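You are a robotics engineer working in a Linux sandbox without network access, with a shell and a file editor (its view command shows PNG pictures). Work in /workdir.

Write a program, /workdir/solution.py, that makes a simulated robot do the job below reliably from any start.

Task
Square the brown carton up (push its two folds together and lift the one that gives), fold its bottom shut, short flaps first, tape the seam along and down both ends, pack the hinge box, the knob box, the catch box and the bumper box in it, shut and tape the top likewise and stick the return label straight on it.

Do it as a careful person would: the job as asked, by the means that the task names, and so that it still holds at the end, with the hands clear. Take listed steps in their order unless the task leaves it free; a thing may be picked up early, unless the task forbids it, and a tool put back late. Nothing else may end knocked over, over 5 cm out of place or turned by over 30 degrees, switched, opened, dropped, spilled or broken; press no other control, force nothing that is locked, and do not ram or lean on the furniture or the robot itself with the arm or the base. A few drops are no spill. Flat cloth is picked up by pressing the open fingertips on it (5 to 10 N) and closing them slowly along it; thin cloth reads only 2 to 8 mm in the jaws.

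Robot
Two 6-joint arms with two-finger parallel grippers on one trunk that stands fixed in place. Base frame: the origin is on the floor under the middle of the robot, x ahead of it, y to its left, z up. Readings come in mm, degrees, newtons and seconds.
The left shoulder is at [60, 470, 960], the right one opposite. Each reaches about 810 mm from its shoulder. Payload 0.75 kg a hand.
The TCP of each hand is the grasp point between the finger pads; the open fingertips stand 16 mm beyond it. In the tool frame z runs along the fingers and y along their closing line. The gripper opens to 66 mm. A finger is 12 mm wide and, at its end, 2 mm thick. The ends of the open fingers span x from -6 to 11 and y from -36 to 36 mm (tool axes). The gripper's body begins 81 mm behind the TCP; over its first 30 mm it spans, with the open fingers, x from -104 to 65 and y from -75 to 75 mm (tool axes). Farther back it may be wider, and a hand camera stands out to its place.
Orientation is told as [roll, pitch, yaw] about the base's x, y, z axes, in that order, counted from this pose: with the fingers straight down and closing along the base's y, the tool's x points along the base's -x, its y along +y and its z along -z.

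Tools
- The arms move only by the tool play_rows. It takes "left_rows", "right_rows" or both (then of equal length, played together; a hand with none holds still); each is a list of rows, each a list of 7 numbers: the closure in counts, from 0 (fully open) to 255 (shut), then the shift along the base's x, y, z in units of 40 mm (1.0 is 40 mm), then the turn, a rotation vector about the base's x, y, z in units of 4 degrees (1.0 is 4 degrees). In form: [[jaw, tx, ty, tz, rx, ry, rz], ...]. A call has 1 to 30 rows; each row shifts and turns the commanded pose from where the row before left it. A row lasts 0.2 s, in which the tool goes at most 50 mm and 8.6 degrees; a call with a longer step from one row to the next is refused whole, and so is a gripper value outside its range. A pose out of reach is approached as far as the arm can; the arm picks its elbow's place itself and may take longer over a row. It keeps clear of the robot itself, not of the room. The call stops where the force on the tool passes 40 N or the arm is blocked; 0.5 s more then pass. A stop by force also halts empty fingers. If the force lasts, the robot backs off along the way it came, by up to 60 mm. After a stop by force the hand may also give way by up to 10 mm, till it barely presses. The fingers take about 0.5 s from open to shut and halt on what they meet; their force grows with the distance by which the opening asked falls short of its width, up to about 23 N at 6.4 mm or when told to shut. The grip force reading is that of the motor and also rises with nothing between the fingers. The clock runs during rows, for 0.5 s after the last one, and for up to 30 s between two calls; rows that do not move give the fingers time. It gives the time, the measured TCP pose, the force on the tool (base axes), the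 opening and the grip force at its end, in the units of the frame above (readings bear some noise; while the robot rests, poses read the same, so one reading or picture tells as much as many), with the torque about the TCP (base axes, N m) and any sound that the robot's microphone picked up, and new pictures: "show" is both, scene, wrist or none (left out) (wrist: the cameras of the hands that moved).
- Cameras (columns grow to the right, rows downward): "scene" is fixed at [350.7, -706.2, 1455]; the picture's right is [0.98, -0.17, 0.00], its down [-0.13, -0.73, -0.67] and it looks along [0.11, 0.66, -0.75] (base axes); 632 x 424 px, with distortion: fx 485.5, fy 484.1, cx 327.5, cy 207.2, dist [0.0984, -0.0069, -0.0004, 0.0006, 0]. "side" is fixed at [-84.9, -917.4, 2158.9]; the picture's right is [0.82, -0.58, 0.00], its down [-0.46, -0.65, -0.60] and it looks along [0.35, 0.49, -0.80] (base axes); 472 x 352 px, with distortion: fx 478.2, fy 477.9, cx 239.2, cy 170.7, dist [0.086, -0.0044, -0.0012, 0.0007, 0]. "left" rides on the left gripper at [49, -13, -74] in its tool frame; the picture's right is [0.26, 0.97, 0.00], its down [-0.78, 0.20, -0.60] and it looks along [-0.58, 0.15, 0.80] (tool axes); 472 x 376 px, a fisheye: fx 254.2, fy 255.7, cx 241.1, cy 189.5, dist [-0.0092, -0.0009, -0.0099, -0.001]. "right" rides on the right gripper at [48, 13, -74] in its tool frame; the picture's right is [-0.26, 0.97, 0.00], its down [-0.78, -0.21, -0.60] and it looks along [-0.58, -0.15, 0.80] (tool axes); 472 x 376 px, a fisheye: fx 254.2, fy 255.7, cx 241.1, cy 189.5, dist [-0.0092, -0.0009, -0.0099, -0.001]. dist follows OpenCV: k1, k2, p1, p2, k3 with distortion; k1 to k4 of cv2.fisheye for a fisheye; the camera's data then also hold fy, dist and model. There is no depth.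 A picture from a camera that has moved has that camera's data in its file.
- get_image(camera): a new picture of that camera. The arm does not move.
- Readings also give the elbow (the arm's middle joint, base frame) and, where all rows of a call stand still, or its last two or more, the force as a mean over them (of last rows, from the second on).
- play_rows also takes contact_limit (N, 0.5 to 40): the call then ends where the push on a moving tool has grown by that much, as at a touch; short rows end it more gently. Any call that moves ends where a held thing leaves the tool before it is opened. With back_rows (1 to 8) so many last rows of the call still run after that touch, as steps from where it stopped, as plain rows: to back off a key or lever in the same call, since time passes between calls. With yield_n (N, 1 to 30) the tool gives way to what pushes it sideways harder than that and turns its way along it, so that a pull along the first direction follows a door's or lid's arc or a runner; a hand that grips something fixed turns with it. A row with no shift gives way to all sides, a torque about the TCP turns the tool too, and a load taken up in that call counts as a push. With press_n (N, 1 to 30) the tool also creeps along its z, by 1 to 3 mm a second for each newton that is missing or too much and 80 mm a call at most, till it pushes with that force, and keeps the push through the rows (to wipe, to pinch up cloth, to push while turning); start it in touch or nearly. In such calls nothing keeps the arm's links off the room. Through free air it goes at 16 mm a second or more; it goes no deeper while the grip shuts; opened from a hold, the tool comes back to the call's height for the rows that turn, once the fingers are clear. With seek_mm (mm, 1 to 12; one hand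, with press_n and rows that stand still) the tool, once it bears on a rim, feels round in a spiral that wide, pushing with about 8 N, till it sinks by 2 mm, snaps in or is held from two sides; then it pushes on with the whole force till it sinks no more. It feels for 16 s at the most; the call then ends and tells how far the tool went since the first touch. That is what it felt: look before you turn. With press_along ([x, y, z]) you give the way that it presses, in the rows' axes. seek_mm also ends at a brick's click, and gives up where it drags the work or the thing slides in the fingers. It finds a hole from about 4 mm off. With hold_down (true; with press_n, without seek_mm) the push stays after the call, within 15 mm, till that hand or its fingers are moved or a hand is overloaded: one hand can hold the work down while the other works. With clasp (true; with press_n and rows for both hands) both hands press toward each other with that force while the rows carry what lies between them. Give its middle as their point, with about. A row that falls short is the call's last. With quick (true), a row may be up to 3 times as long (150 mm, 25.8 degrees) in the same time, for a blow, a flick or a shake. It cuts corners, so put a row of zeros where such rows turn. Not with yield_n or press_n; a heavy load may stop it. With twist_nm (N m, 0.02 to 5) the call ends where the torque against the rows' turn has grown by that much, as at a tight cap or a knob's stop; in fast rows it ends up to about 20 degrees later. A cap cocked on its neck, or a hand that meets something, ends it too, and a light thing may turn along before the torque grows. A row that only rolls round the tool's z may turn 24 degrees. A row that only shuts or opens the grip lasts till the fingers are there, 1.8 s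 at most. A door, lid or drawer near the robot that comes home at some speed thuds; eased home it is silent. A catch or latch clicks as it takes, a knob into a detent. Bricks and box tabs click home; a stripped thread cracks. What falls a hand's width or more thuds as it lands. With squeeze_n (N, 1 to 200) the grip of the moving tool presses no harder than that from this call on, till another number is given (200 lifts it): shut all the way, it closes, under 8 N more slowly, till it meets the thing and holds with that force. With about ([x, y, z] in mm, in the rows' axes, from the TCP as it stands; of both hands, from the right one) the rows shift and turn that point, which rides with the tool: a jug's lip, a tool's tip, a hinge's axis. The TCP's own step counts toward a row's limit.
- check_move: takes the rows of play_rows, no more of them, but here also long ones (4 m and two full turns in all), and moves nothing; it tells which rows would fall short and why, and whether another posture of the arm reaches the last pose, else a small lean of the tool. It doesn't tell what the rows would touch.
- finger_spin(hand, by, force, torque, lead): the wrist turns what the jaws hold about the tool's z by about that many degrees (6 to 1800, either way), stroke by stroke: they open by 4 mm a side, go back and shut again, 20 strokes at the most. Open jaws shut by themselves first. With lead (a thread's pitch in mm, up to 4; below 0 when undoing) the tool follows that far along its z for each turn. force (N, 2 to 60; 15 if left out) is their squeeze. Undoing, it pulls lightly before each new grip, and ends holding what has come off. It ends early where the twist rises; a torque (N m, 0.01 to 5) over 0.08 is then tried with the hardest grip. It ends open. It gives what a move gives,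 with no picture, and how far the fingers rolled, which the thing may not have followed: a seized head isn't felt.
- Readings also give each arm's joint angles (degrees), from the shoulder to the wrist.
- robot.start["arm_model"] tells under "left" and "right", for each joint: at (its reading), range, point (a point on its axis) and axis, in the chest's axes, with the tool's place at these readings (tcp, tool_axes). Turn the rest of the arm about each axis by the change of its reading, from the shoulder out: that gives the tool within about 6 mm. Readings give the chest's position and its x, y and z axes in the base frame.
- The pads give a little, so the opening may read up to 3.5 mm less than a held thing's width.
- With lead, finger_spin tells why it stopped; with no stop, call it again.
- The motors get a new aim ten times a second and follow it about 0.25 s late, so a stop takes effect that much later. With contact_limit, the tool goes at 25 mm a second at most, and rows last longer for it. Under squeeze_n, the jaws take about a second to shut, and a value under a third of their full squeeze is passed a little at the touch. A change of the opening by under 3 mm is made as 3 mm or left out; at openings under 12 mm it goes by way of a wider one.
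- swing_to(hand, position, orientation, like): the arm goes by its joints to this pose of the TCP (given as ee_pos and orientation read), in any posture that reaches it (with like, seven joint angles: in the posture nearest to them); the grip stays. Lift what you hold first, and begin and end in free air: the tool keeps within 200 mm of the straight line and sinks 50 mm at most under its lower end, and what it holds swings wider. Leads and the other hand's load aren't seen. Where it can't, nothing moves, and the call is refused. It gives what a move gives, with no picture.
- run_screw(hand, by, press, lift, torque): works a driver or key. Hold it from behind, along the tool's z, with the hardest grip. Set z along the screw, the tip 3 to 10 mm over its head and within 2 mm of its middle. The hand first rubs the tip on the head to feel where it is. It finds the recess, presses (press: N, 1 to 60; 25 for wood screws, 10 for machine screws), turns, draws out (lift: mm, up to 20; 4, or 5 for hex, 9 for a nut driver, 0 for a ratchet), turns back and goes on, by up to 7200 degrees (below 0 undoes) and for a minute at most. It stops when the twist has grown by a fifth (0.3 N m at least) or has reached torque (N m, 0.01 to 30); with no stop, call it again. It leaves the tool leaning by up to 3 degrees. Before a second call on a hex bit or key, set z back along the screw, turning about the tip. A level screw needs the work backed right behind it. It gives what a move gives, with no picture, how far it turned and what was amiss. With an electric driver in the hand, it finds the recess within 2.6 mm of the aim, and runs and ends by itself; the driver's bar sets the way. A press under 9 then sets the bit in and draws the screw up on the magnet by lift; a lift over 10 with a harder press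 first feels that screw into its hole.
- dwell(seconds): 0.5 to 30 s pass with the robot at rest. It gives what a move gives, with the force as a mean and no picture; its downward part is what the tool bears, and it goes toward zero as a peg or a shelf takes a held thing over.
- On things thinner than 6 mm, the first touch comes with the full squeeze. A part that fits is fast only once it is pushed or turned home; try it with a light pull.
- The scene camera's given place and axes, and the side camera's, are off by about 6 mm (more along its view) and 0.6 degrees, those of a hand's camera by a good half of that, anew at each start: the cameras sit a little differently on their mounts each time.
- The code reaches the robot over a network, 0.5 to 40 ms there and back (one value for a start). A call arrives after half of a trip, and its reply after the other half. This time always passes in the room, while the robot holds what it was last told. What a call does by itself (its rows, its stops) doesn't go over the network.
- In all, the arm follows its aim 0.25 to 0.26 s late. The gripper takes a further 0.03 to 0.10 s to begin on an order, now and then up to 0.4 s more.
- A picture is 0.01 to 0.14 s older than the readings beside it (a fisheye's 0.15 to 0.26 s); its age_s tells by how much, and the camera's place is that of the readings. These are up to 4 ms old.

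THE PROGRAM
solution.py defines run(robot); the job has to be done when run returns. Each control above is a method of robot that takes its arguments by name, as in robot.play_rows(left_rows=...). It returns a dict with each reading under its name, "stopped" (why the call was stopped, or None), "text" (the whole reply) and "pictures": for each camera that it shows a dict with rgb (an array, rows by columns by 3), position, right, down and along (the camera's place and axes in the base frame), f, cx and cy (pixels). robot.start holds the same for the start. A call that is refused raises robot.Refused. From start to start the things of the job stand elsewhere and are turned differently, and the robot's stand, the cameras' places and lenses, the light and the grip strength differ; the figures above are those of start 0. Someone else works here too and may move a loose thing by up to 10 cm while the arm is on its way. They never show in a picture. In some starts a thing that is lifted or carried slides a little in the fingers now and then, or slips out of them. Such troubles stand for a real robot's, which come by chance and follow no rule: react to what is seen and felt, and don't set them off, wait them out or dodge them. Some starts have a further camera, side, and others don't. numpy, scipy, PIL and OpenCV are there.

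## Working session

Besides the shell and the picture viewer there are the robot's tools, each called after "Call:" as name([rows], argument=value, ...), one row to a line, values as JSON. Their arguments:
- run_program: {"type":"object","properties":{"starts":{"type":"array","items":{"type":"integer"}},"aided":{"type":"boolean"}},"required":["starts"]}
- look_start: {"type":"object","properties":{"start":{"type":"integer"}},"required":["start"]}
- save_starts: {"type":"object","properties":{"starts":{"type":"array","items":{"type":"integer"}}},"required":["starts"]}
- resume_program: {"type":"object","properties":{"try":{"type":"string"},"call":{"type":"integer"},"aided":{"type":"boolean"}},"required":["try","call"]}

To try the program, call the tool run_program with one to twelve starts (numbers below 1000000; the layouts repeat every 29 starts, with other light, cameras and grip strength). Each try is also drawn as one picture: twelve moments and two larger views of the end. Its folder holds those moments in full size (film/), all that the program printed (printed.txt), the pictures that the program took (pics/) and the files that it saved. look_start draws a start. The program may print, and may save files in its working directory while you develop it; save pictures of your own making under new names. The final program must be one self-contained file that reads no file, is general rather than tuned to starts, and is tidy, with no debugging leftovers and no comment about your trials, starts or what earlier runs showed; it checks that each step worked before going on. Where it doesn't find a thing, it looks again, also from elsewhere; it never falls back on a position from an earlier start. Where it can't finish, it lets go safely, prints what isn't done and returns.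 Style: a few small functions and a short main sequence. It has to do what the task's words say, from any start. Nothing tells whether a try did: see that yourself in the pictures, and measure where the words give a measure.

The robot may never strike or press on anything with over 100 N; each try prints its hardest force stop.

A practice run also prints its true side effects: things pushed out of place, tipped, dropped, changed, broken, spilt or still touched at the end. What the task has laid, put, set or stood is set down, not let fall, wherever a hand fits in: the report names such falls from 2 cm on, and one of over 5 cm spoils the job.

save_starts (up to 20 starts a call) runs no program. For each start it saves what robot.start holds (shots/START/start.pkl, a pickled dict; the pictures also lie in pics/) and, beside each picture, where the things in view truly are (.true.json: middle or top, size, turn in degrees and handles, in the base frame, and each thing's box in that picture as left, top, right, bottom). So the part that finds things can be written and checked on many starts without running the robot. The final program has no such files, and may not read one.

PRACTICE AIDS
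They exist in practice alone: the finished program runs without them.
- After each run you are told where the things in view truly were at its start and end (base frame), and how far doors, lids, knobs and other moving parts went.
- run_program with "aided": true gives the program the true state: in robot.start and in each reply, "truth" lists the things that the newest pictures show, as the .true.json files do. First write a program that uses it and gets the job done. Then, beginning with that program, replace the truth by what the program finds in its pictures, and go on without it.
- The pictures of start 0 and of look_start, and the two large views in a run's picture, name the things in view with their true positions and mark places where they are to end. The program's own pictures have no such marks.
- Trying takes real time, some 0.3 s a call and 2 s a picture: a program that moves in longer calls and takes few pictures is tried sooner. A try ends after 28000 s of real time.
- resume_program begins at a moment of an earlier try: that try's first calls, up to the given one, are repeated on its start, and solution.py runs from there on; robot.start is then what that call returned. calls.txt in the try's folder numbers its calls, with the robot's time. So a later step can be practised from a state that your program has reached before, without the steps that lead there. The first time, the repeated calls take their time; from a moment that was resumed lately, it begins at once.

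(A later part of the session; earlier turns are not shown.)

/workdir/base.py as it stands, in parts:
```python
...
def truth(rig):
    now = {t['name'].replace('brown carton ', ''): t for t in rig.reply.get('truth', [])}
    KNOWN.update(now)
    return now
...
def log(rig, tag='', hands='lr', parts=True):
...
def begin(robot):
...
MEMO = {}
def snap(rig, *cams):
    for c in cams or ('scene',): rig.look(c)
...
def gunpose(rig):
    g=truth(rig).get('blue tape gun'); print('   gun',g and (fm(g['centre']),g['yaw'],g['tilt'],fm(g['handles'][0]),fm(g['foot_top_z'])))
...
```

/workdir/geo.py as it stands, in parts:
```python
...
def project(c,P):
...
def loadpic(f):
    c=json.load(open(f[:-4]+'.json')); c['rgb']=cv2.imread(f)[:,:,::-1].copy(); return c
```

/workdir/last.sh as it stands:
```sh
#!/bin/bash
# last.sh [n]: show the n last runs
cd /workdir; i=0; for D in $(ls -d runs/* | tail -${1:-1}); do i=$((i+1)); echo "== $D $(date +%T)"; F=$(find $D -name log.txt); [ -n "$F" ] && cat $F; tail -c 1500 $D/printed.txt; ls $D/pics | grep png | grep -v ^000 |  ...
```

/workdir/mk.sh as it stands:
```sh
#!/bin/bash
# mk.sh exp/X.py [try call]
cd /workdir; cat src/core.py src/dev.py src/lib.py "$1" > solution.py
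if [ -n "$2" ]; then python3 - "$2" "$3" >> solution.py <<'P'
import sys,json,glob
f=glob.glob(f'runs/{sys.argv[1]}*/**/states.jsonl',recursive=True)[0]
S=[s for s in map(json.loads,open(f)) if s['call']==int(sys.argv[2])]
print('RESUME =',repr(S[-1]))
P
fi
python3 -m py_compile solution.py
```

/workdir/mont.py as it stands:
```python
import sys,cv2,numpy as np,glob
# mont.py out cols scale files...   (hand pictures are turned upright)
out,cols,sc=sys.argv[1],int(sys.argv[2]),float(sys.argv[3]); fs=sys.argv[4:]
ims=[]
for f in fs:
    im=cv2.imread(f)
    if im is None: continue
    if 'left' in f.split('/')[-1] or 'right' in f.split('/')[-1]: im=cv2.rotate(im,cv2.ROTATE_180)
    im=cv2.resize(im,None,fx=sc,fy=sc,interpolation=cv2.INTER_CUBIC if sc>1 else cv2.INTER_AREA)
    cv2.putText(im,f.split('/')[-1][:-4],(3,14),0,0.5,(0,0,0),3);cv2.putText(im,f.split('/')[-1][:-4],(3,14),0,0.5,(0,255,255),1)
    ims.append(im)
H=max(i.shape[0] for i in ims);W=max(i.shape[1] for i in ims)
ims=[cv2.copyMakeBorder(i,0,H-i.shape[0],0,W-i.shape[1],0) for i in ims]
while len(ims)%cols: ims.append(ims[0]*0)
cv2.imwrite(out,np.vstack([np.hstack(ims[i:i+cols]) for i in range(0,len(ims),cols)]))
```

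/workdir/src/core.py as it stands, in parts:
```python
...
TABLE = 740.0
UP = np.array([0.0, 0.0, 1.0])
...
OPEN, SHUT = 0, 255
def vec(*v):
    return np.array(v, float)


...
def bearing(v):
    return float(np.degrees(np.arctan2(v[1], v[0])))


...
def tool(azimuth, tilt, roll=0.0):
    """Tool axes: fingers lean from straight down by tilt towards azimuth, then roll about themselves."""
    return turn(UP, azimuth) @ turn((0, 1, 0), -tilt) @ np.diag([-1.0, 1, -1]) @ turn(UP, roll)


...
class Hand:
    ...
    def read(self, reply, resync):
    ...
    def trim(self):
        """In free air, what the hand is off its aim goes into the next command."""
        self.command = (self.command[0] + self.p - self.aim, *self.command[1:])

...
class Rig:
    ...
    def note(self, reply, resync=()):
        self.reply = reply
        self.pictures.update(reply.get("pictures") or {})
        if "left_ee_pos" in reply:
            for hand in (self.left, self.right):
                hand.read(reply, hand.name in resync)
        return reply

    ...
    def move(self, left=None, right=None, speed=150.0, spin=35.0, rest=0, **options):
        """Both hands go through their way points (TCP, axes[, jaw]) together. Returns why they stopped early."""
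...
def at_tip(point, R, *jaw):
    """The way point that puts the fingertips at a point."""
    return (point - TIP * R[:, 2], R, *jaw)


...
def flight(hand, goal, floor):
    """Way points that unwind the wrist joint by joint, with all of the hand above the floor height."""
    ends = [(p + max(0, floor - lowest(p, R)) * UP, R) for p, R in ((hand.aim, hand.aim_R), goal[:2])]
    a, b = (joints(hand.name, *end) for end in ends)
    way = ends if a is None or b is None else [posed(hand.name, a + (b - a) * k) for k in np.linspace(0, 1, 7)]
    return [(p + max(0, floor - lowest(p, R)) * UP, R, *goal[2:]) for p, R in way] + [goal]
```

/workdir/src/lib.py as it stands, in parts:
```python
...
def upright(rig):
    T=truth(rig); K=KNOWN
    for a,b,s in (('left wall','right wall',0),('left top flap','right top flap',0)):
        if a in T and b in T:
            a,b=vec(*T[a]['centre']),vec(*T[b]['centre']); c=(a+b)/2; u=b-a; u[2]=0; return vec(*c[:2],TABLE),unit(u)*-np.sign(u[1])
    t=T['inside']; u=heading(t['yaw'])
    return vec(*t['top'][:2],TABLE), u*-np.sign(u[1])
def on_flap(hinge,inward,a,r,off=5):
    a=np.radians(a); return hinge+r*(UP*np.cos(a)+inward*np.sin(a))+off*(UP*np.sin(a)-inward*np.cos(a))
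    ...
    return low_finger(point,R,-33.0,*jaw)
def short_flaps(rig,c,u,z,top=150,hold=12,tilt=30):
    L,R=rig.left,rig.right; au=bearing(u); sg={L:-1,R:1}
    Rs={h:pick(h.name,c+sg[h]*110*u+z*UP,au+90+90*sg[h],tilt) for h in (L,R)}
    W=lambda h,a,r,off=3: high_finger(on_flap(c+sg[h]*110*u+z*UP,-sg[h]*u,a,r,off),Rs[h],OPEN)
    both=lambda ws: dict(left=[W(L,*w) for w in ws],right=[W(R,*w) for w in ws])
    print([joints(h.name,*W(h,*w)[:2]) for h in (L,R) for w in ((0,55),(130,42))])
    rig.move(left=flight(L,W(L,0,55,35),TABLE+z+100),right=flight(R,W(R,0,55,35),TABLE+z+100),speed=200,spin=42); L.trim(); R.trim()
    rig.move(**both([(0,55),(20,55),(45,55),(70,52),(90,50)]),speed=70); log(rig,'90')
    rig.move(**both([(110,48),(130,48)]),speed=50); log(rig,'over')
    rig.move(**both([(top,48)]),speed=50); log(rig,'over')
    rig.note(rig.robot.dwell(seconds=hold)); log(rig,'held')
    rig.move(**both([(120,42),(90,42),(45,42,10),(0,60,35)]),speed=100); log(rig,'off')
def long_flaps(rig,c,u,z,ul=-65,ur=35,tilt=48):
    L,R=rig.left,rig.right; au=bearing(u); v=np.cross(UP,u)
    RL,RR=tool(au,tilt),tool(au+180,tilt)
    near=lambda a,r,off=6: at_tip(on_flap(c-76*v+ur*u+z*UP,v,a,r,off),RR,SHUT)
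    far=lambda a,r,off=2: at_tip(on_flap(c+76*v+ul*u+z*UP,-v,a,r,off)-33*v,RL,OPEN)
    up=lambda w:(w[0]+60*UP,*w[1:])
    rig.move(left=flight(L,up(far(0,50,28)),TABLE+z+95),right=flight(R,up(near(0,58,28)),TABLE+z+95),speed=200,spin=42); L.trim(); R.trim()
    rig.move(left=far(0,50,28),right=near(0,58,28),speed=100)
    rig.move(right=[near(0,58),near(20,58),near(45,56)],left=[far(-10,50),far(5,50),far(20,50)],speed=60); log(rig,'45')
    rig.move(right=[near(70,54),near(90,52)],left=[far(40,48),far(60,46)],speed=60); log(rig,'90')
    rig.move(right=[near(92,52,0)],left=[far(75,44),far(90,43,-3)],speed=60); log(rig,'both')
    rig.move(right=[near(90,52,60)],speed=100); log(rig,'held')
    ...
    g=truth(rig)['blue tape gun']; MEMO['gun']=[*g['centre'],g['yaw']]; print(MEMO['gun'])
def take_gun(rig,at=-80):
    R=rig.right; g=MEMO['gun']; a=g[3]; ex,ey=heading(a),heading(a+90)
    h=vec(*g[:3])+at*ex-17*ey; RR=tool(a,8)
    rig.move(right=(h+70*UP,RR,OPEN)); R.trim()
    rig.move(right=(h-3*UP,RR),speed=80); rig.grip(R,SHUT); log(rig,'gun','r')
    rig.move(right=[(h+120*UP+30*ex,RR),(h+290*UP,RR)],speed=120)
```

Call:
resume_program(try="027_start6", call=47, aided=true)

```text
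start 6: the program ran to its end; ended at 99 s after 9 calls; force stops 0; side effects: none; picture: runs/030_start6/film.png
truly, at the start (base frame, mm): brown carton middle [493.0, -78.0, 742.0], turned -79.0 degrees; hinge box middle [391.0, 192.0, 755.0], turned 93.0 degrees; brown carton inside top [450.0, -86.0, 818.0], turned -79.0 degrees; knob box middle [530.0, 343.0, 760.0], turned -116.0 degrees; catch box middle [477.0, 127.0, 754.0], turned 36.0 degrees; bumper box middle [597.0, 144.0, 752.0], turned -108.0 degrees; return label middle [637.0, 261.0, 815.0], turned -75.0 degrees; brown carton front bottom flap middle [406.0, -94.0, 742.0], turned to 0.0 degrees (shut 90.0, open 0.0); brown carton left bottom flap middle [404.0, -59.0, 748.0], turned to 0.0 degrees (shut 90.0, open 0.0); brown carton back bottom flap middle [434.0, -242.0, 751.0], turned to 0.0 degrees (shut 90.0, open 0.0); label feeder middle [663.0, 268.0, 777.0], turned -75.0 degrees; brown carton right bottom flap middle [444.0, -275.0, 744.0], turned to -0.0 degrees (shut 90.0, open 0.0); brown carton left wall middle [487.0, -43.0, 748.0], turned to 2.0 degrees (shut 90.0, open 0.0); brown carton back wall middle [521.0, -225.0, 751.0], turned to 178.0 degrees (shut 90.0, open 0.0); brown carton right wall middle [528.0, -260.0, 744.0], turned to 2.0 degrees (shut 90.0, open 0.0); brown carton left top flap middle [570.0, -28.0, 748.0], turned to 0.0 degrees (shut 90.0, open 0.0)
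truly, at the end (base frame, mm): brown carton middle [343.0, -80.0, 866.0], turned -95.0 degrees; hinge box middle [391.0, 192.0, 755.0], turned 93.0 degrees; brown carton inside top [419.0, -87.0, 911.0], turned -95.0 degrees; knob box middle [530.0, 343.0, 760.0], turned -116.0 degrees; catch box middle [477.0, 127.0, 754.0], turned 36.0 degrees; bumper box middle [597.0, 144.0, 752.0], turned -108.0 degrees; return label middle [637.0, 261.0, 815.0], turned -75.0 degrees; brown carton right bottom flap middle [414.0, -164.0, 919.0], turned to 80.6 degrees (shut 90.0, open 0.0); brown carton left bottom flap middle [424.0, -15.0, 921.0], turned to 78.8 degrees (shut 90.0, open 0.0); brown carton right wall middle [409.0, -201.0, 866.0], turned to 87.6 degrees (shut 90.0, open 0.0); brown carton left wall middle [429.0, 22.0, 866.0], turned to 87.6 degrees (shut 90.0, open 0.0); brown carton back bottom flap middle [500.0, -100.0, 955.0], turned to -6.9 degrees (shut 90.0, open 0.0); brown carton front bottom flap middle [344.0, -80.0, 955.0], turned to 1.3 degrees (shut 90.0, open 0.0); brown carton right top flap middle [409.0, -201.0, 782.0], turned to -0.0 degrees (shut 90.0, open 0.0); brown carton left top flap middle [429.0, 22.0, 782.0], turned to -0.0 degrees (shut 90.0, open 0.0); brown carton back wall middle [495.0, -99.0, 866.0], turned to 92.4 degrees (shut 90.0, open 0.0)
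truly, parts that move: brown carton front bottom flap turns from 90 (shut) to 0 (open) degrees: 0 at the start, 0 to 1.3 on the way, 1.3 at the end; brown carton left bottom flap turns from 90 (shut) to 0 (open) degrees: 0 at the start, 0 to 130.8 on the way, 78.8 at the end; brown carton back bottom flap turns from 90 (shut) to 0 (open) degrees: 0 at the start, -6.9 to 0 on the way, -6.9 at the end; brown carton right bottom flap turns from 90 (shut) to 0 (open) degrees: -0 at the start, -0 to 134.2 on the way, 80.6 at the end; brown carton left wall turns from 90 (shut) to 0 (open) degrees: 2 at the start, 2 to 89.9 on the way, 87.6 at the end; brown carton back wall turns from 90 (shut) to 0 (open) degrees: 178 at the start, 90.1 to 178 on the way, 92.4 at the end; brown carton right wall turns from 90 (shut) to 0 (open) degrees: 2 at the start, 2 to 89.9 on the way, 87.6 at the end; brown carton left top flap turns from 90 (shut) to 0 (open) degrees: 0 at the start, 0 to 0 on the way, -0 at the end
```

```bash
cd /workdir; ./last.sh
```

```text
== runs/030_start6 19:24:21
[416. -86. 740.] [  -8. -100.    0.]
[array([-39.,  27.,  74., -27.,  63., -26.]), array([-43.,  37.,  74., -29.,  53., -24.]), array([ 22.,   5., 107.,  32.,  58.,  11.]), array([ 27.,  15., 110.,  38.,  44.,   6.])]
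[90] #49 l: tip 428,-1,909 e 4,-3,10 F 2,1,8 w66 | r: tip 411,-172,907 e 1,3,7 F 2,1,6 w66 | Kbf=-7 lbf=72 lw=90 rbf=76 carton:343,-81,866 y-95 t90 inside:420,-88,911 y-95
[over] #50 l: tip 422,4,874 e -2,-9,6 F 1,-2,5 w66 | r: tip 407,-179,873 e -2,7,5 F 1,3,5 w66 | Kbf=-7 lbf=111 lw=89 rbf=112 carton:340,-81,866 y-95 t90 inside:417,-87,911 y-95
[over] #51 l: tip 418,13,861 e -7,-12,4 F 6,-9,0 w66 | r: tip 405,-188,860 e -3,10,4 F 0,4,4 w66 | Kbf=-7 lbf=130 lw=88 rbf=130 carton:338,-81,866 y-94 t90 inside:414,-86,911 y-94
[held] #52 l: tip 418,15,862 e -7,-11,5 F 3,-6,-1 w66 | r: tip 405,-191,858 e -3,7,1 F -0,2,2 w66 | Kbf=-7 lbf=131 lw=88 rbf=134 carton:338,-81,866 y-94 t90 inside:415,-86,911 y-94
[off] #53 l: tip 433,84,957 e 3,-3,-0 F 6,-5,0 w66 | r: tip 405,-258,957 e 2,1,0 F 5,2,-0 w66 | Kbf=-7 lbf=79 lw=88 rbf=81 carton:343,-80,866 y-95 t90 inside:419,-87,911 y-95
[] #56 l: tip 432,84,957 e 2,-2,0 F 4,-4,0 w66 | r: tip 404,-258,957 e 1,1,0 F 4,1,-1 w66 | Kbf=-7 lbf=79 lw=88 rbf=81 carton:343,-80,866 y-95 t90 inside:419,-87,911 y-95
     {'rbf': 80.6, 'lbf': 78.8, 'rw': 87.6, 'lw': 87.6, 'Kbf': -6.9, 'fbf': 1.3, 'rtf': -0.0, 'ltf': -0.0, 'Kw': 92.4}
061_scene 070_left 071_right 
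```

```bash
cd /workdir; grep -o "{[^{]*blue tape gun[^}]*}" runs/007_start6/truth.jsonl | head -2; python3 - <<'E'
s=open('/workdir/src/lib.py').read()
i=s.index('def long_flaps'); j=s.index('def take_gun')
s=s[:i]+'''def long_flaps(rig,c,u,z,tilt=48,hold=7):
    L,R=rig.left,rig.right; au=bearing(u); v=np.cross(UP,u); sg={L:-1,R:1}
    Rs={L:tool(au,tilt),R:tool(au+180,tilt)}
    W=lambda h,a,r,off=6,up=0: at_tip(on_flap(c-sg[h]*76*v+sg[h]*max(0,a-40)*0.3*u+(z+up)*UP,sg[h]*v,a,r,off),Rs[h],SHUT)
    both=lambda ws: dict(left=[W(L,*w) for w in ws],right=[W(R,*w) for w in ws])
    rig.move(left=flight(L,W(L,0,58,30,40),TABLE+z+95),right=flight(R,W(R,0,58,30,40),TABLE+z+95),speed=200,spin=42); L.trim(); R.trim()
    rig.move(**both([(0,58,30),(0,58),(20,58),(45,56)]),speed=60); log(rig,'45')
    rig.move(**both([(70,54),(90,52),(90,52,-4)]),speed=60); log(rig,'90')
    rig.note(rig.robot.dwell(seconds=hold)); log(rig,'held')
    rig.move(**both([(60,54),(30,56,15,30)]),speed=100); log(rig,'off')
def hold_flaps(rig,c,u,z,at=-75,tilt=45):
    L=rig.left; RL=tool(bearing(u),tilt); p=c+at*u+z*UP
    rig.move(left=at_tip(p+75*UP,RL,OPEN),rest=2); L.trim()
    rig.move(left=at_tip(p-8*UP,RL),speed=60); log(rig,'holding')
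'''+s[j:]
s=s.replace("top=150,hold=12,tilt=30","top=178,hold=12,tilt=22")
open('/workdir/src/lib.py','w').write(s)
E
cat > exp/e9.py <<'E'
def run(robot):
    rig=begin(robot); L,R=rig.left,rig.right
    c,u=upright(rig); short_flaps(rig,c,u,173.3)
    c,u=upright(rig); long_flaps(rig,c,u,177.3)
    c,u=upright(rig); MEMO['c']=c; MEMO['u']=u
    rig.move(right=(R.aim+120*u+60*UP,R.aim_R))
    RL=tool(-90,88); rig.move(left=(vec(400,60,1130),RL,OPEN))
    for roll,jaw in ((0,OPEN),(0,SHUT),(90,OPEN)):
        rig.move(right=(vec(400,-190,1040),tool(90,0,roll),jaw),rest=4); snap(rig,'left'); log(rig,'shape',parts=False)
    rig.move(right=(vec(400,-400,1040),tool(0,0)))
    hold_flaps(rig,c,u,179); snap(rig,'left','scene'); log(rig)
E
./mk.sh exp/e9.py 027_start6 47
```

```text
{"name": "blue tape gun", "centre": [601.0, -462.0, 769.0], "size": [307.0, 125.0, 58.0], "yaw": 37.0, "tilt": 0, "foot_top_z": [740.0, 798.0], "handles": [[537.0, -532.0, 769.0]]}
{"name": "blue tape gun", "centre": [601.0, -462.0, 769.0], "size": [307.0, 125.0, 58.0], "yaw": 37.0, "tilt": 0, "foot_top_z": [740.0, 798.0], "handles": [[537.0, -532.0, 769.0]]}
```

Call:
resume_program(try="027_start6", call=47, aided=true)

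```text
start 6: the program ran to its end; ended at 129 s after 24 calls; force stops 0; side effects: return carton left bottom is still touched; picture: runs/031_start6/film.png
truly, at the start (base frame, mm): brown carton middle [493.0, -78.0, 742.0], turned -79.0 degrees; hinge box middle [391.0, 192.0, 755.0], turned 93.0 degrees; brown carton inside top [450.0, -86.0, 818.0], turned -79.0 degrees; knob box middle [530.0, 343.0, 760.0], turned -116.0 degrees; catch box middle [477.0, 127.0, 754.0], turned 36.0 degrees; bumper box middle [597.0, 144.0, 752.0], turned -108.0 degrees; return label middle [637.0, 261.0, 815.0], turned -75.0 degrees; brown carton front bottom flap middle [406.0, -94.0, 742.0], turned to 0.0 degrees (shut 90.0, open 0.0); brown carton left bottom flap middle [404.0, -59.0, 748.0], turned to 0.0 degrees (shut 90.0, open 0.0); brown carton back bottom flap middle [434.0, -242.0, 751.0], turned to 0.0 degrees (shut 90.0, open 0.0); label feeder middle [663.0, 268.0, 777.0], turned -75.0 degrees; brown carton right bottom flap middle [444.0, -275.0, 744.0], turned to -0.0 degrees (shut 90.0, open 0.0); brown carton left wall middle [487.0, -43.0, 748.0], turned to 2.0 degrees (shut 90.0, open 0.0); brown carton back wall middle [521.0, -225.0, 751.0], turned to 178.0 degrees (shut 90.0, open 0.0); brown carton right wall middle [528.0, -260.0, 744.0], turned to 2.0 degrees (shut 90.0, open 0.0); brown carton left top flap middle [570.0, -28.0, 748.0], turned to 0.0 degrees (shut 90.0, open 0.0)
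truly, at the end (base frame, mm): brown carton middle [346.0, -76.0, 866.0], turned -97.0 degrees; hinge box middle [391.0, 192.0, 755.0], turned 93.0 degrees; brown carton inside top [422.0, -86.0, 911.0], turned -97.0 degrees; knob box middle [530.0, 343.0, 760.0], turned -116.0 degrees; catch box middle [477.0, 127.0, 754.0], turned 36.0 degrees; bumper box middle [597.0, 144.0, 752.0], turned -108.0 degrees; return label middle [637.0, 261.0, 815.0], turned -75.0 degrees; brown carton left bottom flap middle [430.0, -15.0, 904.0], turned to 103.2 degrees (shut 90.0, open 0.0); brown carton left wall middle [436.0, 22.0, 866.0], turned to 87.4 degrees (shut 90.0, open 0.0); brown carton front bottom flap middle [347.0, -76.0, 955.0], turned to 1.2 degrees (shut 90.0, open 0.0); brown carton back bottom flap middle [502.0, -103.0, 955.0], turned to -7.5 degrees (shut 90.0, open 0.0); brown carton back wall middle [497.0, -102.0, 866.0], turned to 92.6 degrees (shut 90.0, open 0.0); brown carton left top flap middle [436.0, 22.0, 782.0], turned to -0.0 degrees (shut 90.0, open 0.0); brown carton right bottom flap middle [414.0, -163.0, 905.0], turned to 102.5 degrees (shut 90.0, open 0.0); brown carton front top flap middle [347.0, -76.0, 778.0], turned to 0.9 degrees (shut 90.0, open 0.0); brown carton back top flap middle [497.0, -102.0, 778.0], turned to 0.3 degrees (shut 90.0, open 0.0)
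truly, parts that move: brown carton front bottom flap turns from 90 (shut) to 0 (open) degrees: 0 at the start, 0 to 6.6 on the way, 1.2 at the end; brown carton left bottom flap turns from 90 (shut) to 0 (open) degrees: 0 at the start, 0 to 160.2 on the way, 103.2 at the end; brown carton back bottom flap turns from 90 (shut) to 0 (open) degrees: 0 at the start, -7.5 to 0 on the way, -7.5 at the end; brown carton right bottom flap turns from 90 (shut) to 0 (open) degrees: -0 at the start, -0 to 159.8 on the way, 102.5 at the end; brown carton left wall turns from 90 (shut) to 0 (open) degrees: 2 at the start, 2 to 89.8 on the way, 87.4 at the end; brown carton back wall turns from 90 (shut) to 0 (open) degrees: 178 at the start, 90.2 to 178 on the way, 92.6 at the end; brown carton right wall turns from 90 (shut) to 0 (open) degrees: 2 at the start, 2 to 89.8 on the way, 87.4 at the end; brown carton left top flap turns from 90 (shut) to 0 (open) degrees: 0 at the start, 0 to 0 on the way, -0 at the end
```

```bash
cd /workdir; ./last.sh; python3 mont.py v/a.png 2 1.2 $(ls P/*.png | grep -v 000_)
```

```text
== runs/031_start6 19:29:06
[array([-42.,  30.,  66., -18.,  71., -33.]), array([-45.,  39.,  67., -19.,  61., -33.]), array([ 25.,   6., 103.,  22.,  62.,  21.]), array([ 30.,  16., 106.,  24.,  48.,  20.])]
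[90] #49 l: tip 426,0,909 e 3,-3,5 F 2,-2,6 w66 | r: tip 409,-171,910 e -1,5,6 F 2,1,6 w66 | Kbf=-7 lbf=78 lw=90 rbf=79 carton:342,-80,866 y-95 t90 inside:419,-88,911 y-95
[over] #50 l: tip 421,7,875 e -3,-8,3 F 7,-9,2 w66 | r: tip 406,-179,876 e -3,9,4 F 0,3,5 w66 | Kbf=-7 lbf=114 lw=89 rbf=115 carton:340,-80,866 y-95 t90 inside:417,-87,911 y-95
[over] #51 l: tip 416,36,855 e -10,-13,2 F 6,-10,-1 w66 | r: tip 400,-210,855 e -6,12,2 F 5,7,-1 w66 | Kbf=-7 lbf=158 lw=85 rbf=158 carton:337,-77,866 y-95 t90 inside:414,-84,911 y-95
[held] #52 l: tip 416,37,856 e -11,-12,2 F 2,-7,-2 w66 | r: tip 400,-211,856 e -6,11,2 F 4,6,-2 w66 | Kbf=-7 lbf=160 lw=84 rbf=160 carton:337,-76,868 y-95 t90 inside:414,-82,912 y-95
[off] #53 l: tip 433,87,960 e 3,-2,-0 F 7,-5,0 w66 | r: tip 404,-260,960 e 1,2,-0 F 5,2,-0 w66 | Kbf=-7 lbf=105 lw=87 rbf=105 carton:346,-76,866 y-97 t90 inside:422,-86,911 y-97
  #54 left hand out of reach, approached as far as the arm can row 10 (row 10: the arm is stretched; short by 13.0 mm and 4.0 degrees)
  #55 left hand out of reach, approached as far as the arm can row 2 (row 2: the arm is stretched; short by 7.0 mm and 2.0 degrees)
[45] #55 l: tip 493,-34,1010 e 0,0,0 F -1,1,-0 w0 | r: tip 384,-215,1022 e 0,0,0 F 6,3,1 w0 | Kbf=-7 lbf=105 lw=87 rbf=105 carton:346,-76,866 y-97 t90 inside:422,-86,911 y-97
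[90] #56 l: tip 448,-82,940 e -0,-4,26 F 4,-4,13 w0 | r: tip 400,-99,935 e 4,1,21 F -0,-4,20 w0 | Kbf=-7 fbf=6 lbf=103 lw=87 rbf=103 carton:346,-76,866 y-97 t90 inside:422,-86,911 y-97
[held] #57 l: tip 448,-82,940 e 0,-4,26 F 2,-2,10 w0 | r: tip 401,-99,935 e 4,1,21 F -0,-4,23 w0 | Kbf=-7 fbf=7 lbf=103 lw=87 rbf=103 carton:346,-76,866 y-97 t90 inside:422,-86,911 y-97
  #58 left hand out of reach, approached as far as the arm can row 5 (row 5: the arm is stretched; short by 14.0 mm and 0.0 degrees)
[off] #58 l: tip 464,-92,981 e 0,0,0 F -4,3,1 w0 | r: tip 366,-83,990 e 0,0,0 F 2,0,-2 w0 | Kbf=-8 lbf=103 lw=87 rbf=103 carton:346,-76,866 y-97 t90 inside:422,-86,911 y-97
[shape] #62 l: tip 403,46,1117 e 3,2,-12 F 4,-4,0 w66 | r: tip 400,-188,1034 e -0,2,10 F -4,-4,-3 w66 |
[shape] #64 l: tip 402,46,1117 e 3,2,-12 F 4,-4,-0 w66 | r: tip 400,-188,1034 e 0,1,10 F -2,-2,-1 w0 |
[shape] #66 l: tip 402,46,1117 e 2,2,-12 F 4,-3,0 w66 | r: tip 401,-189,1034 e 1,1,10 F -0,-1,-1 w66 |
[holding] #69 l: tip 431,-14,911 e -0,1,0 F 1,-0,3 w66 | r: tip 399,-398,1034 e -1,2,10 F 4,1,1 w66 | Kbf=-8 lbf=103 lw=87 rbf=102 carton:346,-76,866 y-97 t90 inside:422,-86,911 y-97
[] #71 l: tip 431,-14,911 e -0,1,0 F 1,-0,3 w66 | r: tip 399,-398,1034 e -1,2,10 F 4,1,1 w66 | Kbf=-8 lbf=103 lw=87 rbf=102 carton:346,-76,866 y-97 t90 inside:422,-86,911 y-97
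061_scene 081_left 083_left 085_left 090_left 091_scene 
```

View /workdir/v/a.png

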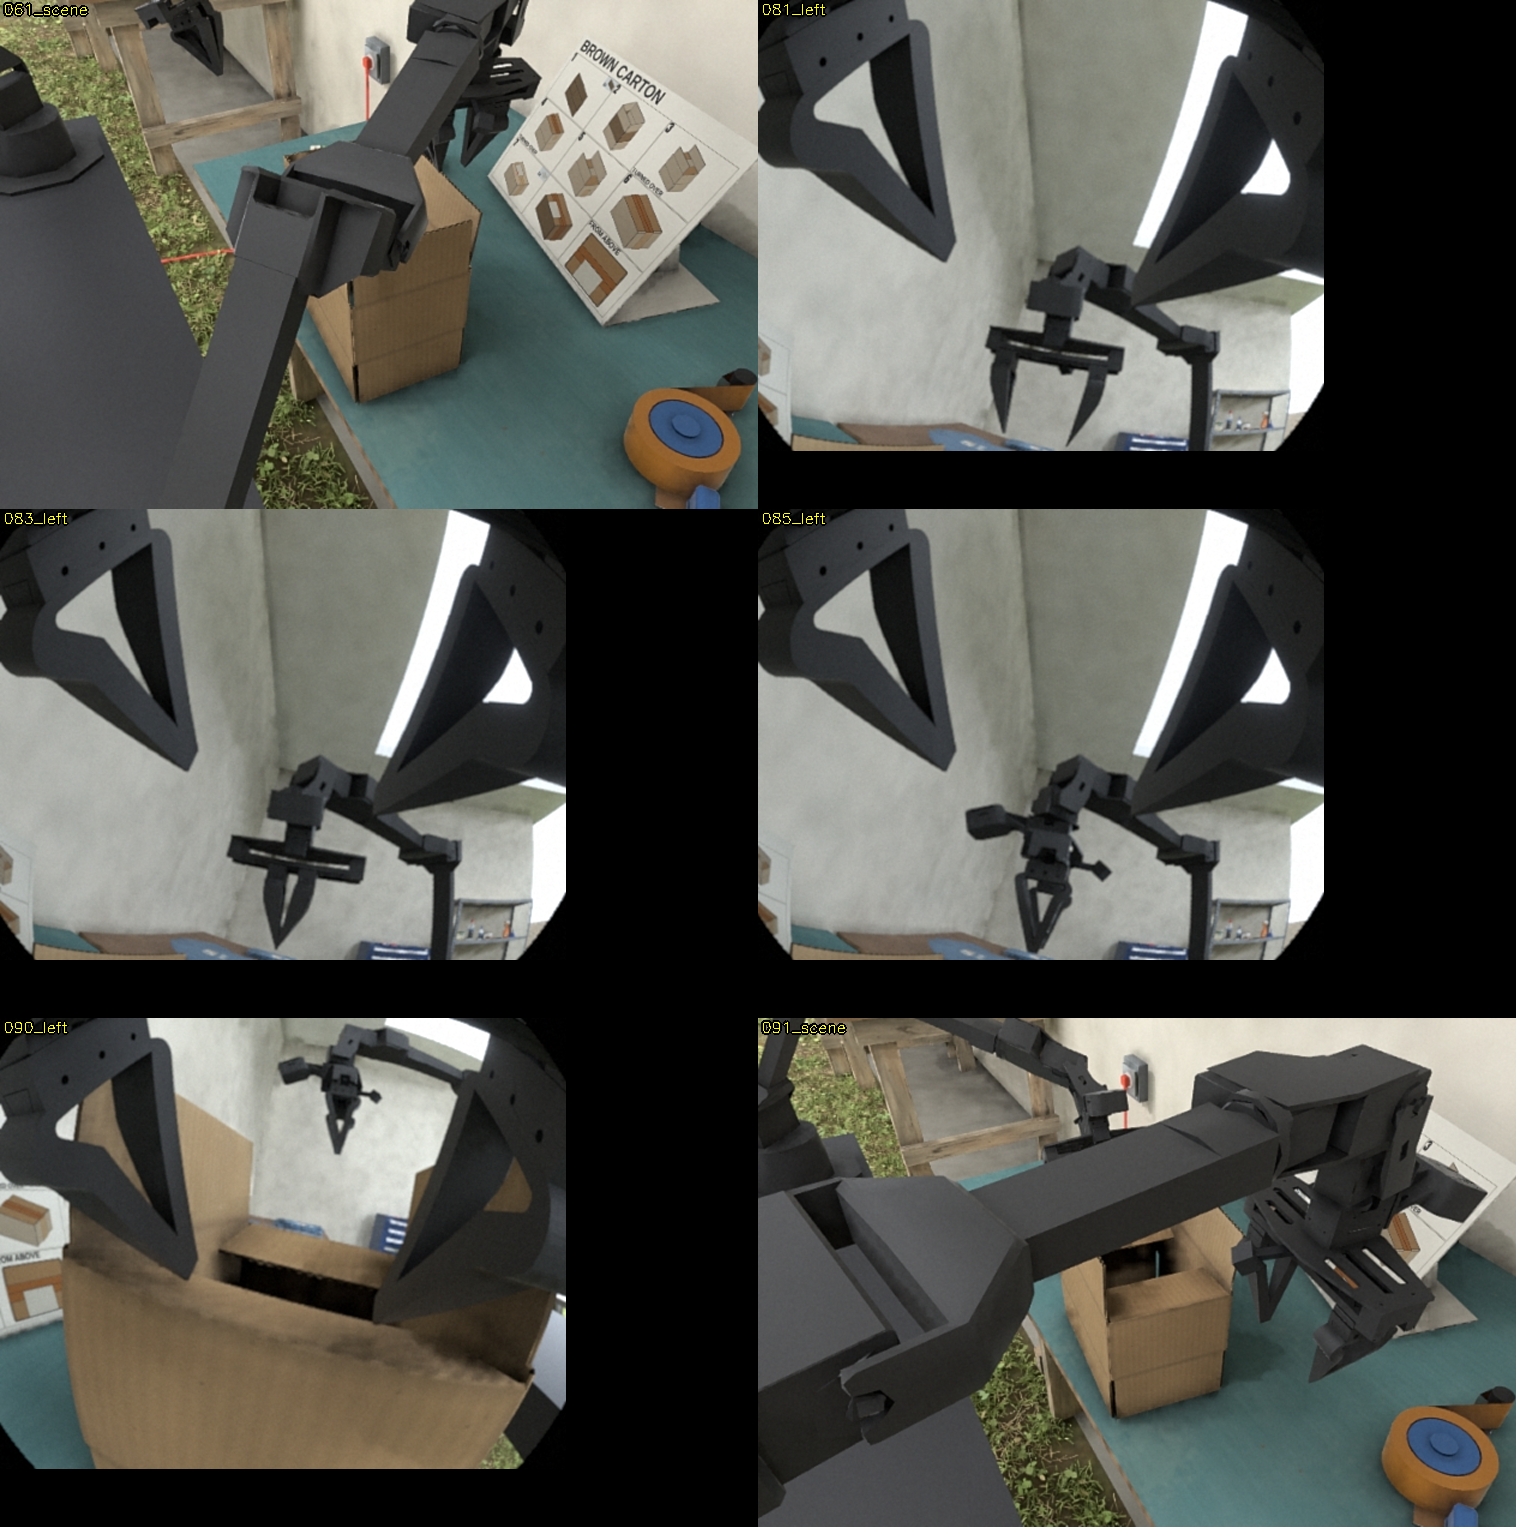

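```bash
cd /workdir; cat > t_shape.py <<'E'
from geo import *
import json
from base import tool,Rotation,vec
L={l['call']:l for l in map(json.loads,open('runs/031_start6/truth.jsonl'))}
ims=[]
for f,call,ax in (('081',62,1),('083',64,1),('085',66,0)):
    c=loadpic(f'runs/031_start6/pics/{f}_left.png'); l=L[call]; p=vec(*l['right_ee_pos']); R=Rotation.from_euler("xyz", l["right_orientation"], degrees=True).as_matrix() @ tool(0, 0)
    s=0.4; a=np.arange(-130,130,s); z=np.arange(-230,40,s); Z,A=np.meshgrid(z,a,indexing='ij')
    P=p+A[...,None]*R[:,ax]+Z[...,None]*R[:,2]
    uv=project(c,P).astype(np.float32); im=cv2.remap(c['rgb'],uv[...,0],uv[...,1],cv2.INTER_CUBIC)[:,:,::-1].copy(); im=(255*(im/255.)**0.6).astype(np.uint8)
    for k in range(-120,121,20): cv2.line(im,(int((k+130)/s),0),(int((k+130)/s),999),(0,200,255),1); cv2.putText(im,str(k),(int((k+130)/s),12),0,0.4,(0,0,255))
    for k in range(-220,40,20): cv2.line(im,(0,int((k+230)/s)),(999,int((k+230)/s)),(0,200,255),1); cv2.putText(im,str(k),(0,int((k+230)/s)),0,0.4,(0,0,255))
    ims.append(im)
cv2.imwrite('v/a.png',np.hstack(ims))
E
python3 t_shape.py
```

```text
Traceback (most recent call last):
  File "/workdir/t_shape.py", line 7, in <module>
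    c=loadpic(f'runs/031_start6/pics/{f}_left.png'); l=L[call]; p=vec(*l['right_ee_pos']); R=Rotation.from_euler("xyz", l["right_orientation"], degrees=True).as_matrix() @ tool(0, 0)
                                                                       ~^^^^^^^^^^^^^^^^
KeyError: 'right_ee_pos'
```

View /workdir/v/a.png

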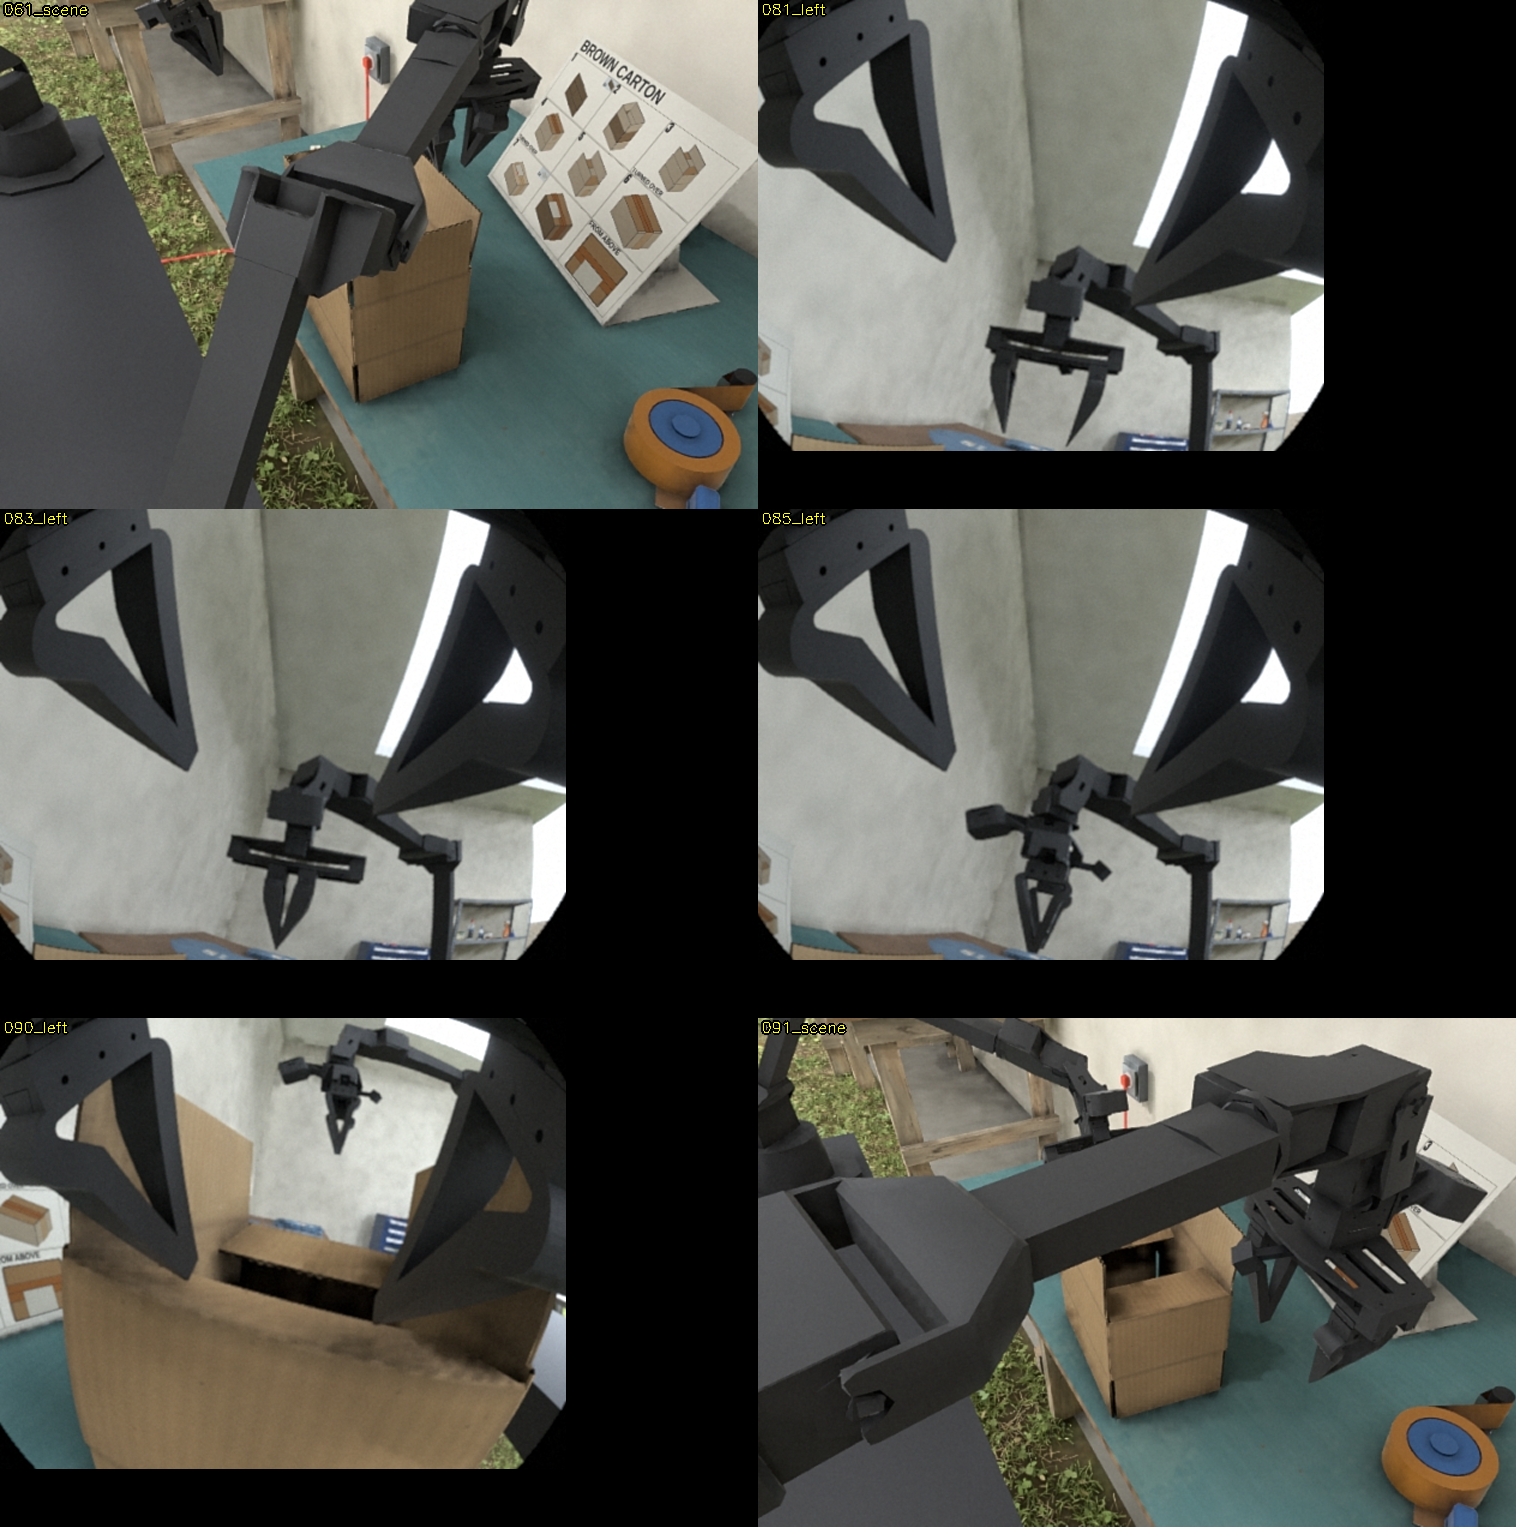

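```bash
cd /workdir; sed -i "s/l=L\[call\]/l=L[call-1]/" t_shape.py; python3 t_shape.py
```

```text
(no output)
```

View /workdir/v/a.png

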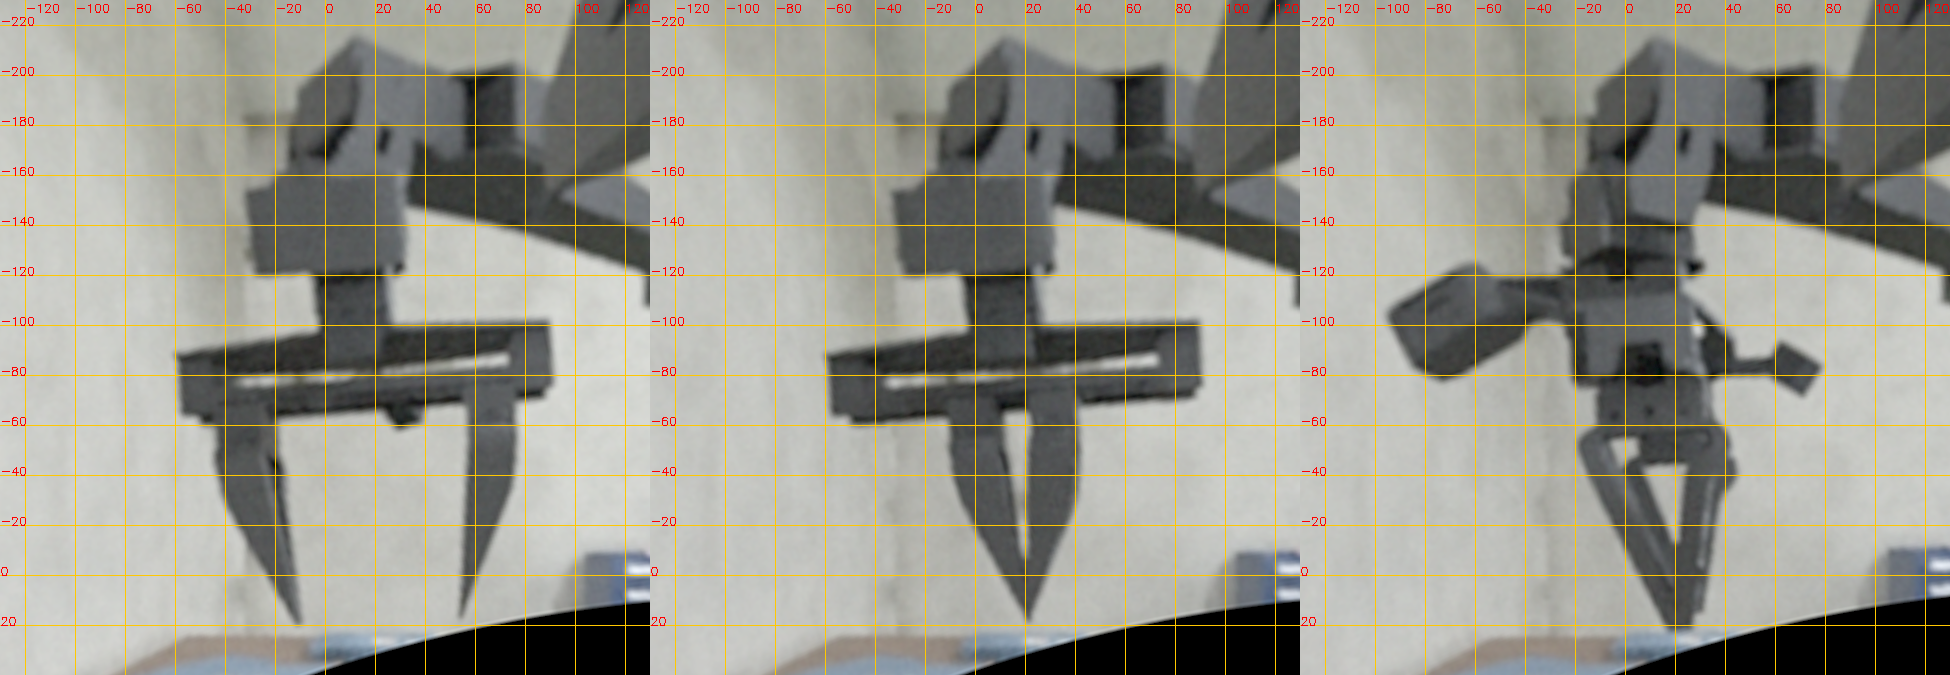

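```bash
cd /workdir; python3 - <<'E'
s=open('/workdir/src/lib.py').read()
s=s.replace("on_flap(c-sg[h]*76*v+sg[h]*max(0,a-40)*0.3*u+(z+up)*UP,sg[h]*v,a,r,off)","on_flap(c+sg[h]*76*v+sg[h]*max(0,a-40)*0.3*u+(z+up)*UP,-sg[h]*v,a,r,off)")
s=s.replace("top=178,hold=12","top=168,hold=12")
open('/workdir/src/lib.py','w').write(s)
E
cat > exp/e9.py <<'E'
def run(robot):
    rig=begin(robot); L,R=rig.left,rig.right
    c,u=upright(rig); long_flaps(rig,c,u,177.3)
    c,u=upright(rig); MEMO['c']=c; MEMO['u']=u; v=np.cross(UP,u)
    rig.move(right=(R.aim+120*u+60*UP,R.aim_R))
    hold_flaps(rig,c,u,179); snap(rig,'left'); log(rig)
    MEMO['gun']=[601,-462,769,37]
    rig.move(right=flight(R,(vec(500,-500,950),tool(30,8),OPEN),TABLE+190),speed=200,spin=42); take_gun(rig)
    RR=tool(bearing(v),55)
    rig.move(right=(vec(430,-380,1180),RR),spin=30)
    rig.move(right=(R.aim,RR),squeeze_n=6,rest=12); rig.move(right=(R.aim,RR),squeeze_n=200,rest=5); snap(rig,'left','scene'); gunpose(rig); log(rig)
E
./mk.sh exp/e9.py 031_start6 53
```

```text
(no output)
```

Call:
resume_program(try="031_start6", call=53, aided=true)

```text
start 6: the program ran to its end; ended at 136 s after 19 calls; force stops 0; side effects: return carton back bottom is still touched; return carton front bottom is still touched; return gun is still touched; picture: runs/032_start6/film.png
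truly, at the start (base frame, mm): brown carton middle [493.0, -78.0, 742.0], turned -79.0 degrees; hinge box middle [391.0, 192.0, 755.0], turned 93.0 degrees; brown carton inside top [450.0, -86.0, 818.0], turned -79.0 degrees; knob box middle [530.0, 343.0, 760.0], turned -116.0 degrees; catch box middle [477.0, 127.0, 754.0], turned 36.0 degrees; bumper box middle [597.0, 144.0, 752.0], turned -108.0 degrees; return label middle [637.0, 261.0, 815.0], turned -75.0 degrees; brown carton front bottom flap middle [406.0, -94.0, 742.0], turned to 0.0 degrees (shut 90.0, open 0.0); brown carton left bottom flap middle [404.0, -59.0, 748.0], turned to 0.0 degrees (shut 90.0, open 0.0); brown carton back bottom flap middle [434.0, -242.0, 751.0], turned to 0.0 degrees (shut 90.0, open 0.0); label feeder middle [663.0, 268.0, 777.0], turned -75.0 degrees; brown carton right bottom flap middle [444.0, -275.0, 744.0], turned to -0.0 degrees (shut 90.0, open 0.0); brown carton left wall middle [487.0, -43.0, 748.0], turned to 2.0 degrees (shut 90.0, open 0.0); brown carton back wall middle [521.0, -225.0, 751.0], turned to 178.0 degrees (shut 90.0, open 0.0); brown carton right wall middle [528.0, -260.0, 744.0], turned to 2.0 degrees (shut 90.0, open 0.0); brown carton left top flap middle [570.0, -28.0, 748.0], turned to 0.0 degrees (shut 90.0, open 0.0)
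truly, at the end (base frame, mm): brown carton middle [374.0, -82.0, 866.0], turned -108.0 degrees; hinge box middle [391.0, 192.0, 755.0], turned 93.0 degrees; brown carton inside top [446.0, -106.0, 911.0], turned -108.0 degrees; knob box middle [530.0, 343.0, 760.0], turned -116.0 degrees; catch box middle [477.0, 127.0, 754.0], turned 36.0 degrees; bumper box middle [597.0, 144.0, 752.0], turned -108.0 degrees; return label middle [637.0, 261.0, 815.0], turned -75.0 degrees; brown carton left bottom flap middle [472.0, -33.0, 908.0], turned to 97.3 degrees (shut 90.0, open 0.0); brown carton left wall middle [483.0, 3.0, 866.0], turned to 92.3 degrees (shut 90.0, open 0.0); brown carton back bottom flap middle [485.0, -113.0, 918.0], turned to 88.1 degrees (shut 90.0, open 0.0); brown carton front bottom flap middle [410.0, -94.0, 917.0], turned to 89.7 degrees (shut 90.0, open 0.0); blue tape gun middle [452.0, -373.0, 1066.0], turned 139.0 degrees; brown carton back wall middle [521.0, -125.0, 866.0], turned to 87.7 degrees (shut 90.0, open 0.0); brown carton left top flap middle [483.0, 3.0, 781.0], turned to -0.0 degrees (shut 90.0, open 0.0); brown carton right bottom flap middle [423.0, -173.0, 909.0], turned to 96.7 degrees (shut 90.0, open 0.0); brown carton back top flap middle [520.0, -124.0, 778.0], turned to 1.8 degrees (shut 90.0, open 0.0)
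truly, parts that move: brown carton front bottom flap turns from 90 (shut) to 0 (open) degrees: 0 at the start, 0 to 89.7 on the way, 89.7 at the end; brown carton left bottom flap turns from 90 (shut) to 0 (open) degrees: 0 at the start, 0 to 160.2 on the way, 97.3 at the end; brown carton back bottom flap turns from 90 (shut) to 0 (open) degrees: 0 at the start, -6.9 to 89.4 on the way, 88.1 at the end; brown carton right bottom flap turns from 90 (shut) to 0 (open) degrees: -0 at the start, -0 to 159.8 on the way, 96.7 at the end; brown carton left wall turns from 90 (shut) to 0 (open) degrees: 2 at the start, 2 to 92.3 on the way, 92.3 at the end; brown carton back wall turns from 90 (shut) to 0 (open) degrees: 178 at the start, 87.7 to 178 on the way, 87.7 at the end; brown carton right wall turns from 90 (shut) to 0 (open) degrees: 2 at the start, 2 to 92.3 on the way, 92.3 at the end; brown carton left top flap turns from 90 (shut) to 0 (open) degrees: 0 at the start, 0 to 0 on the way, -0 at the end
```

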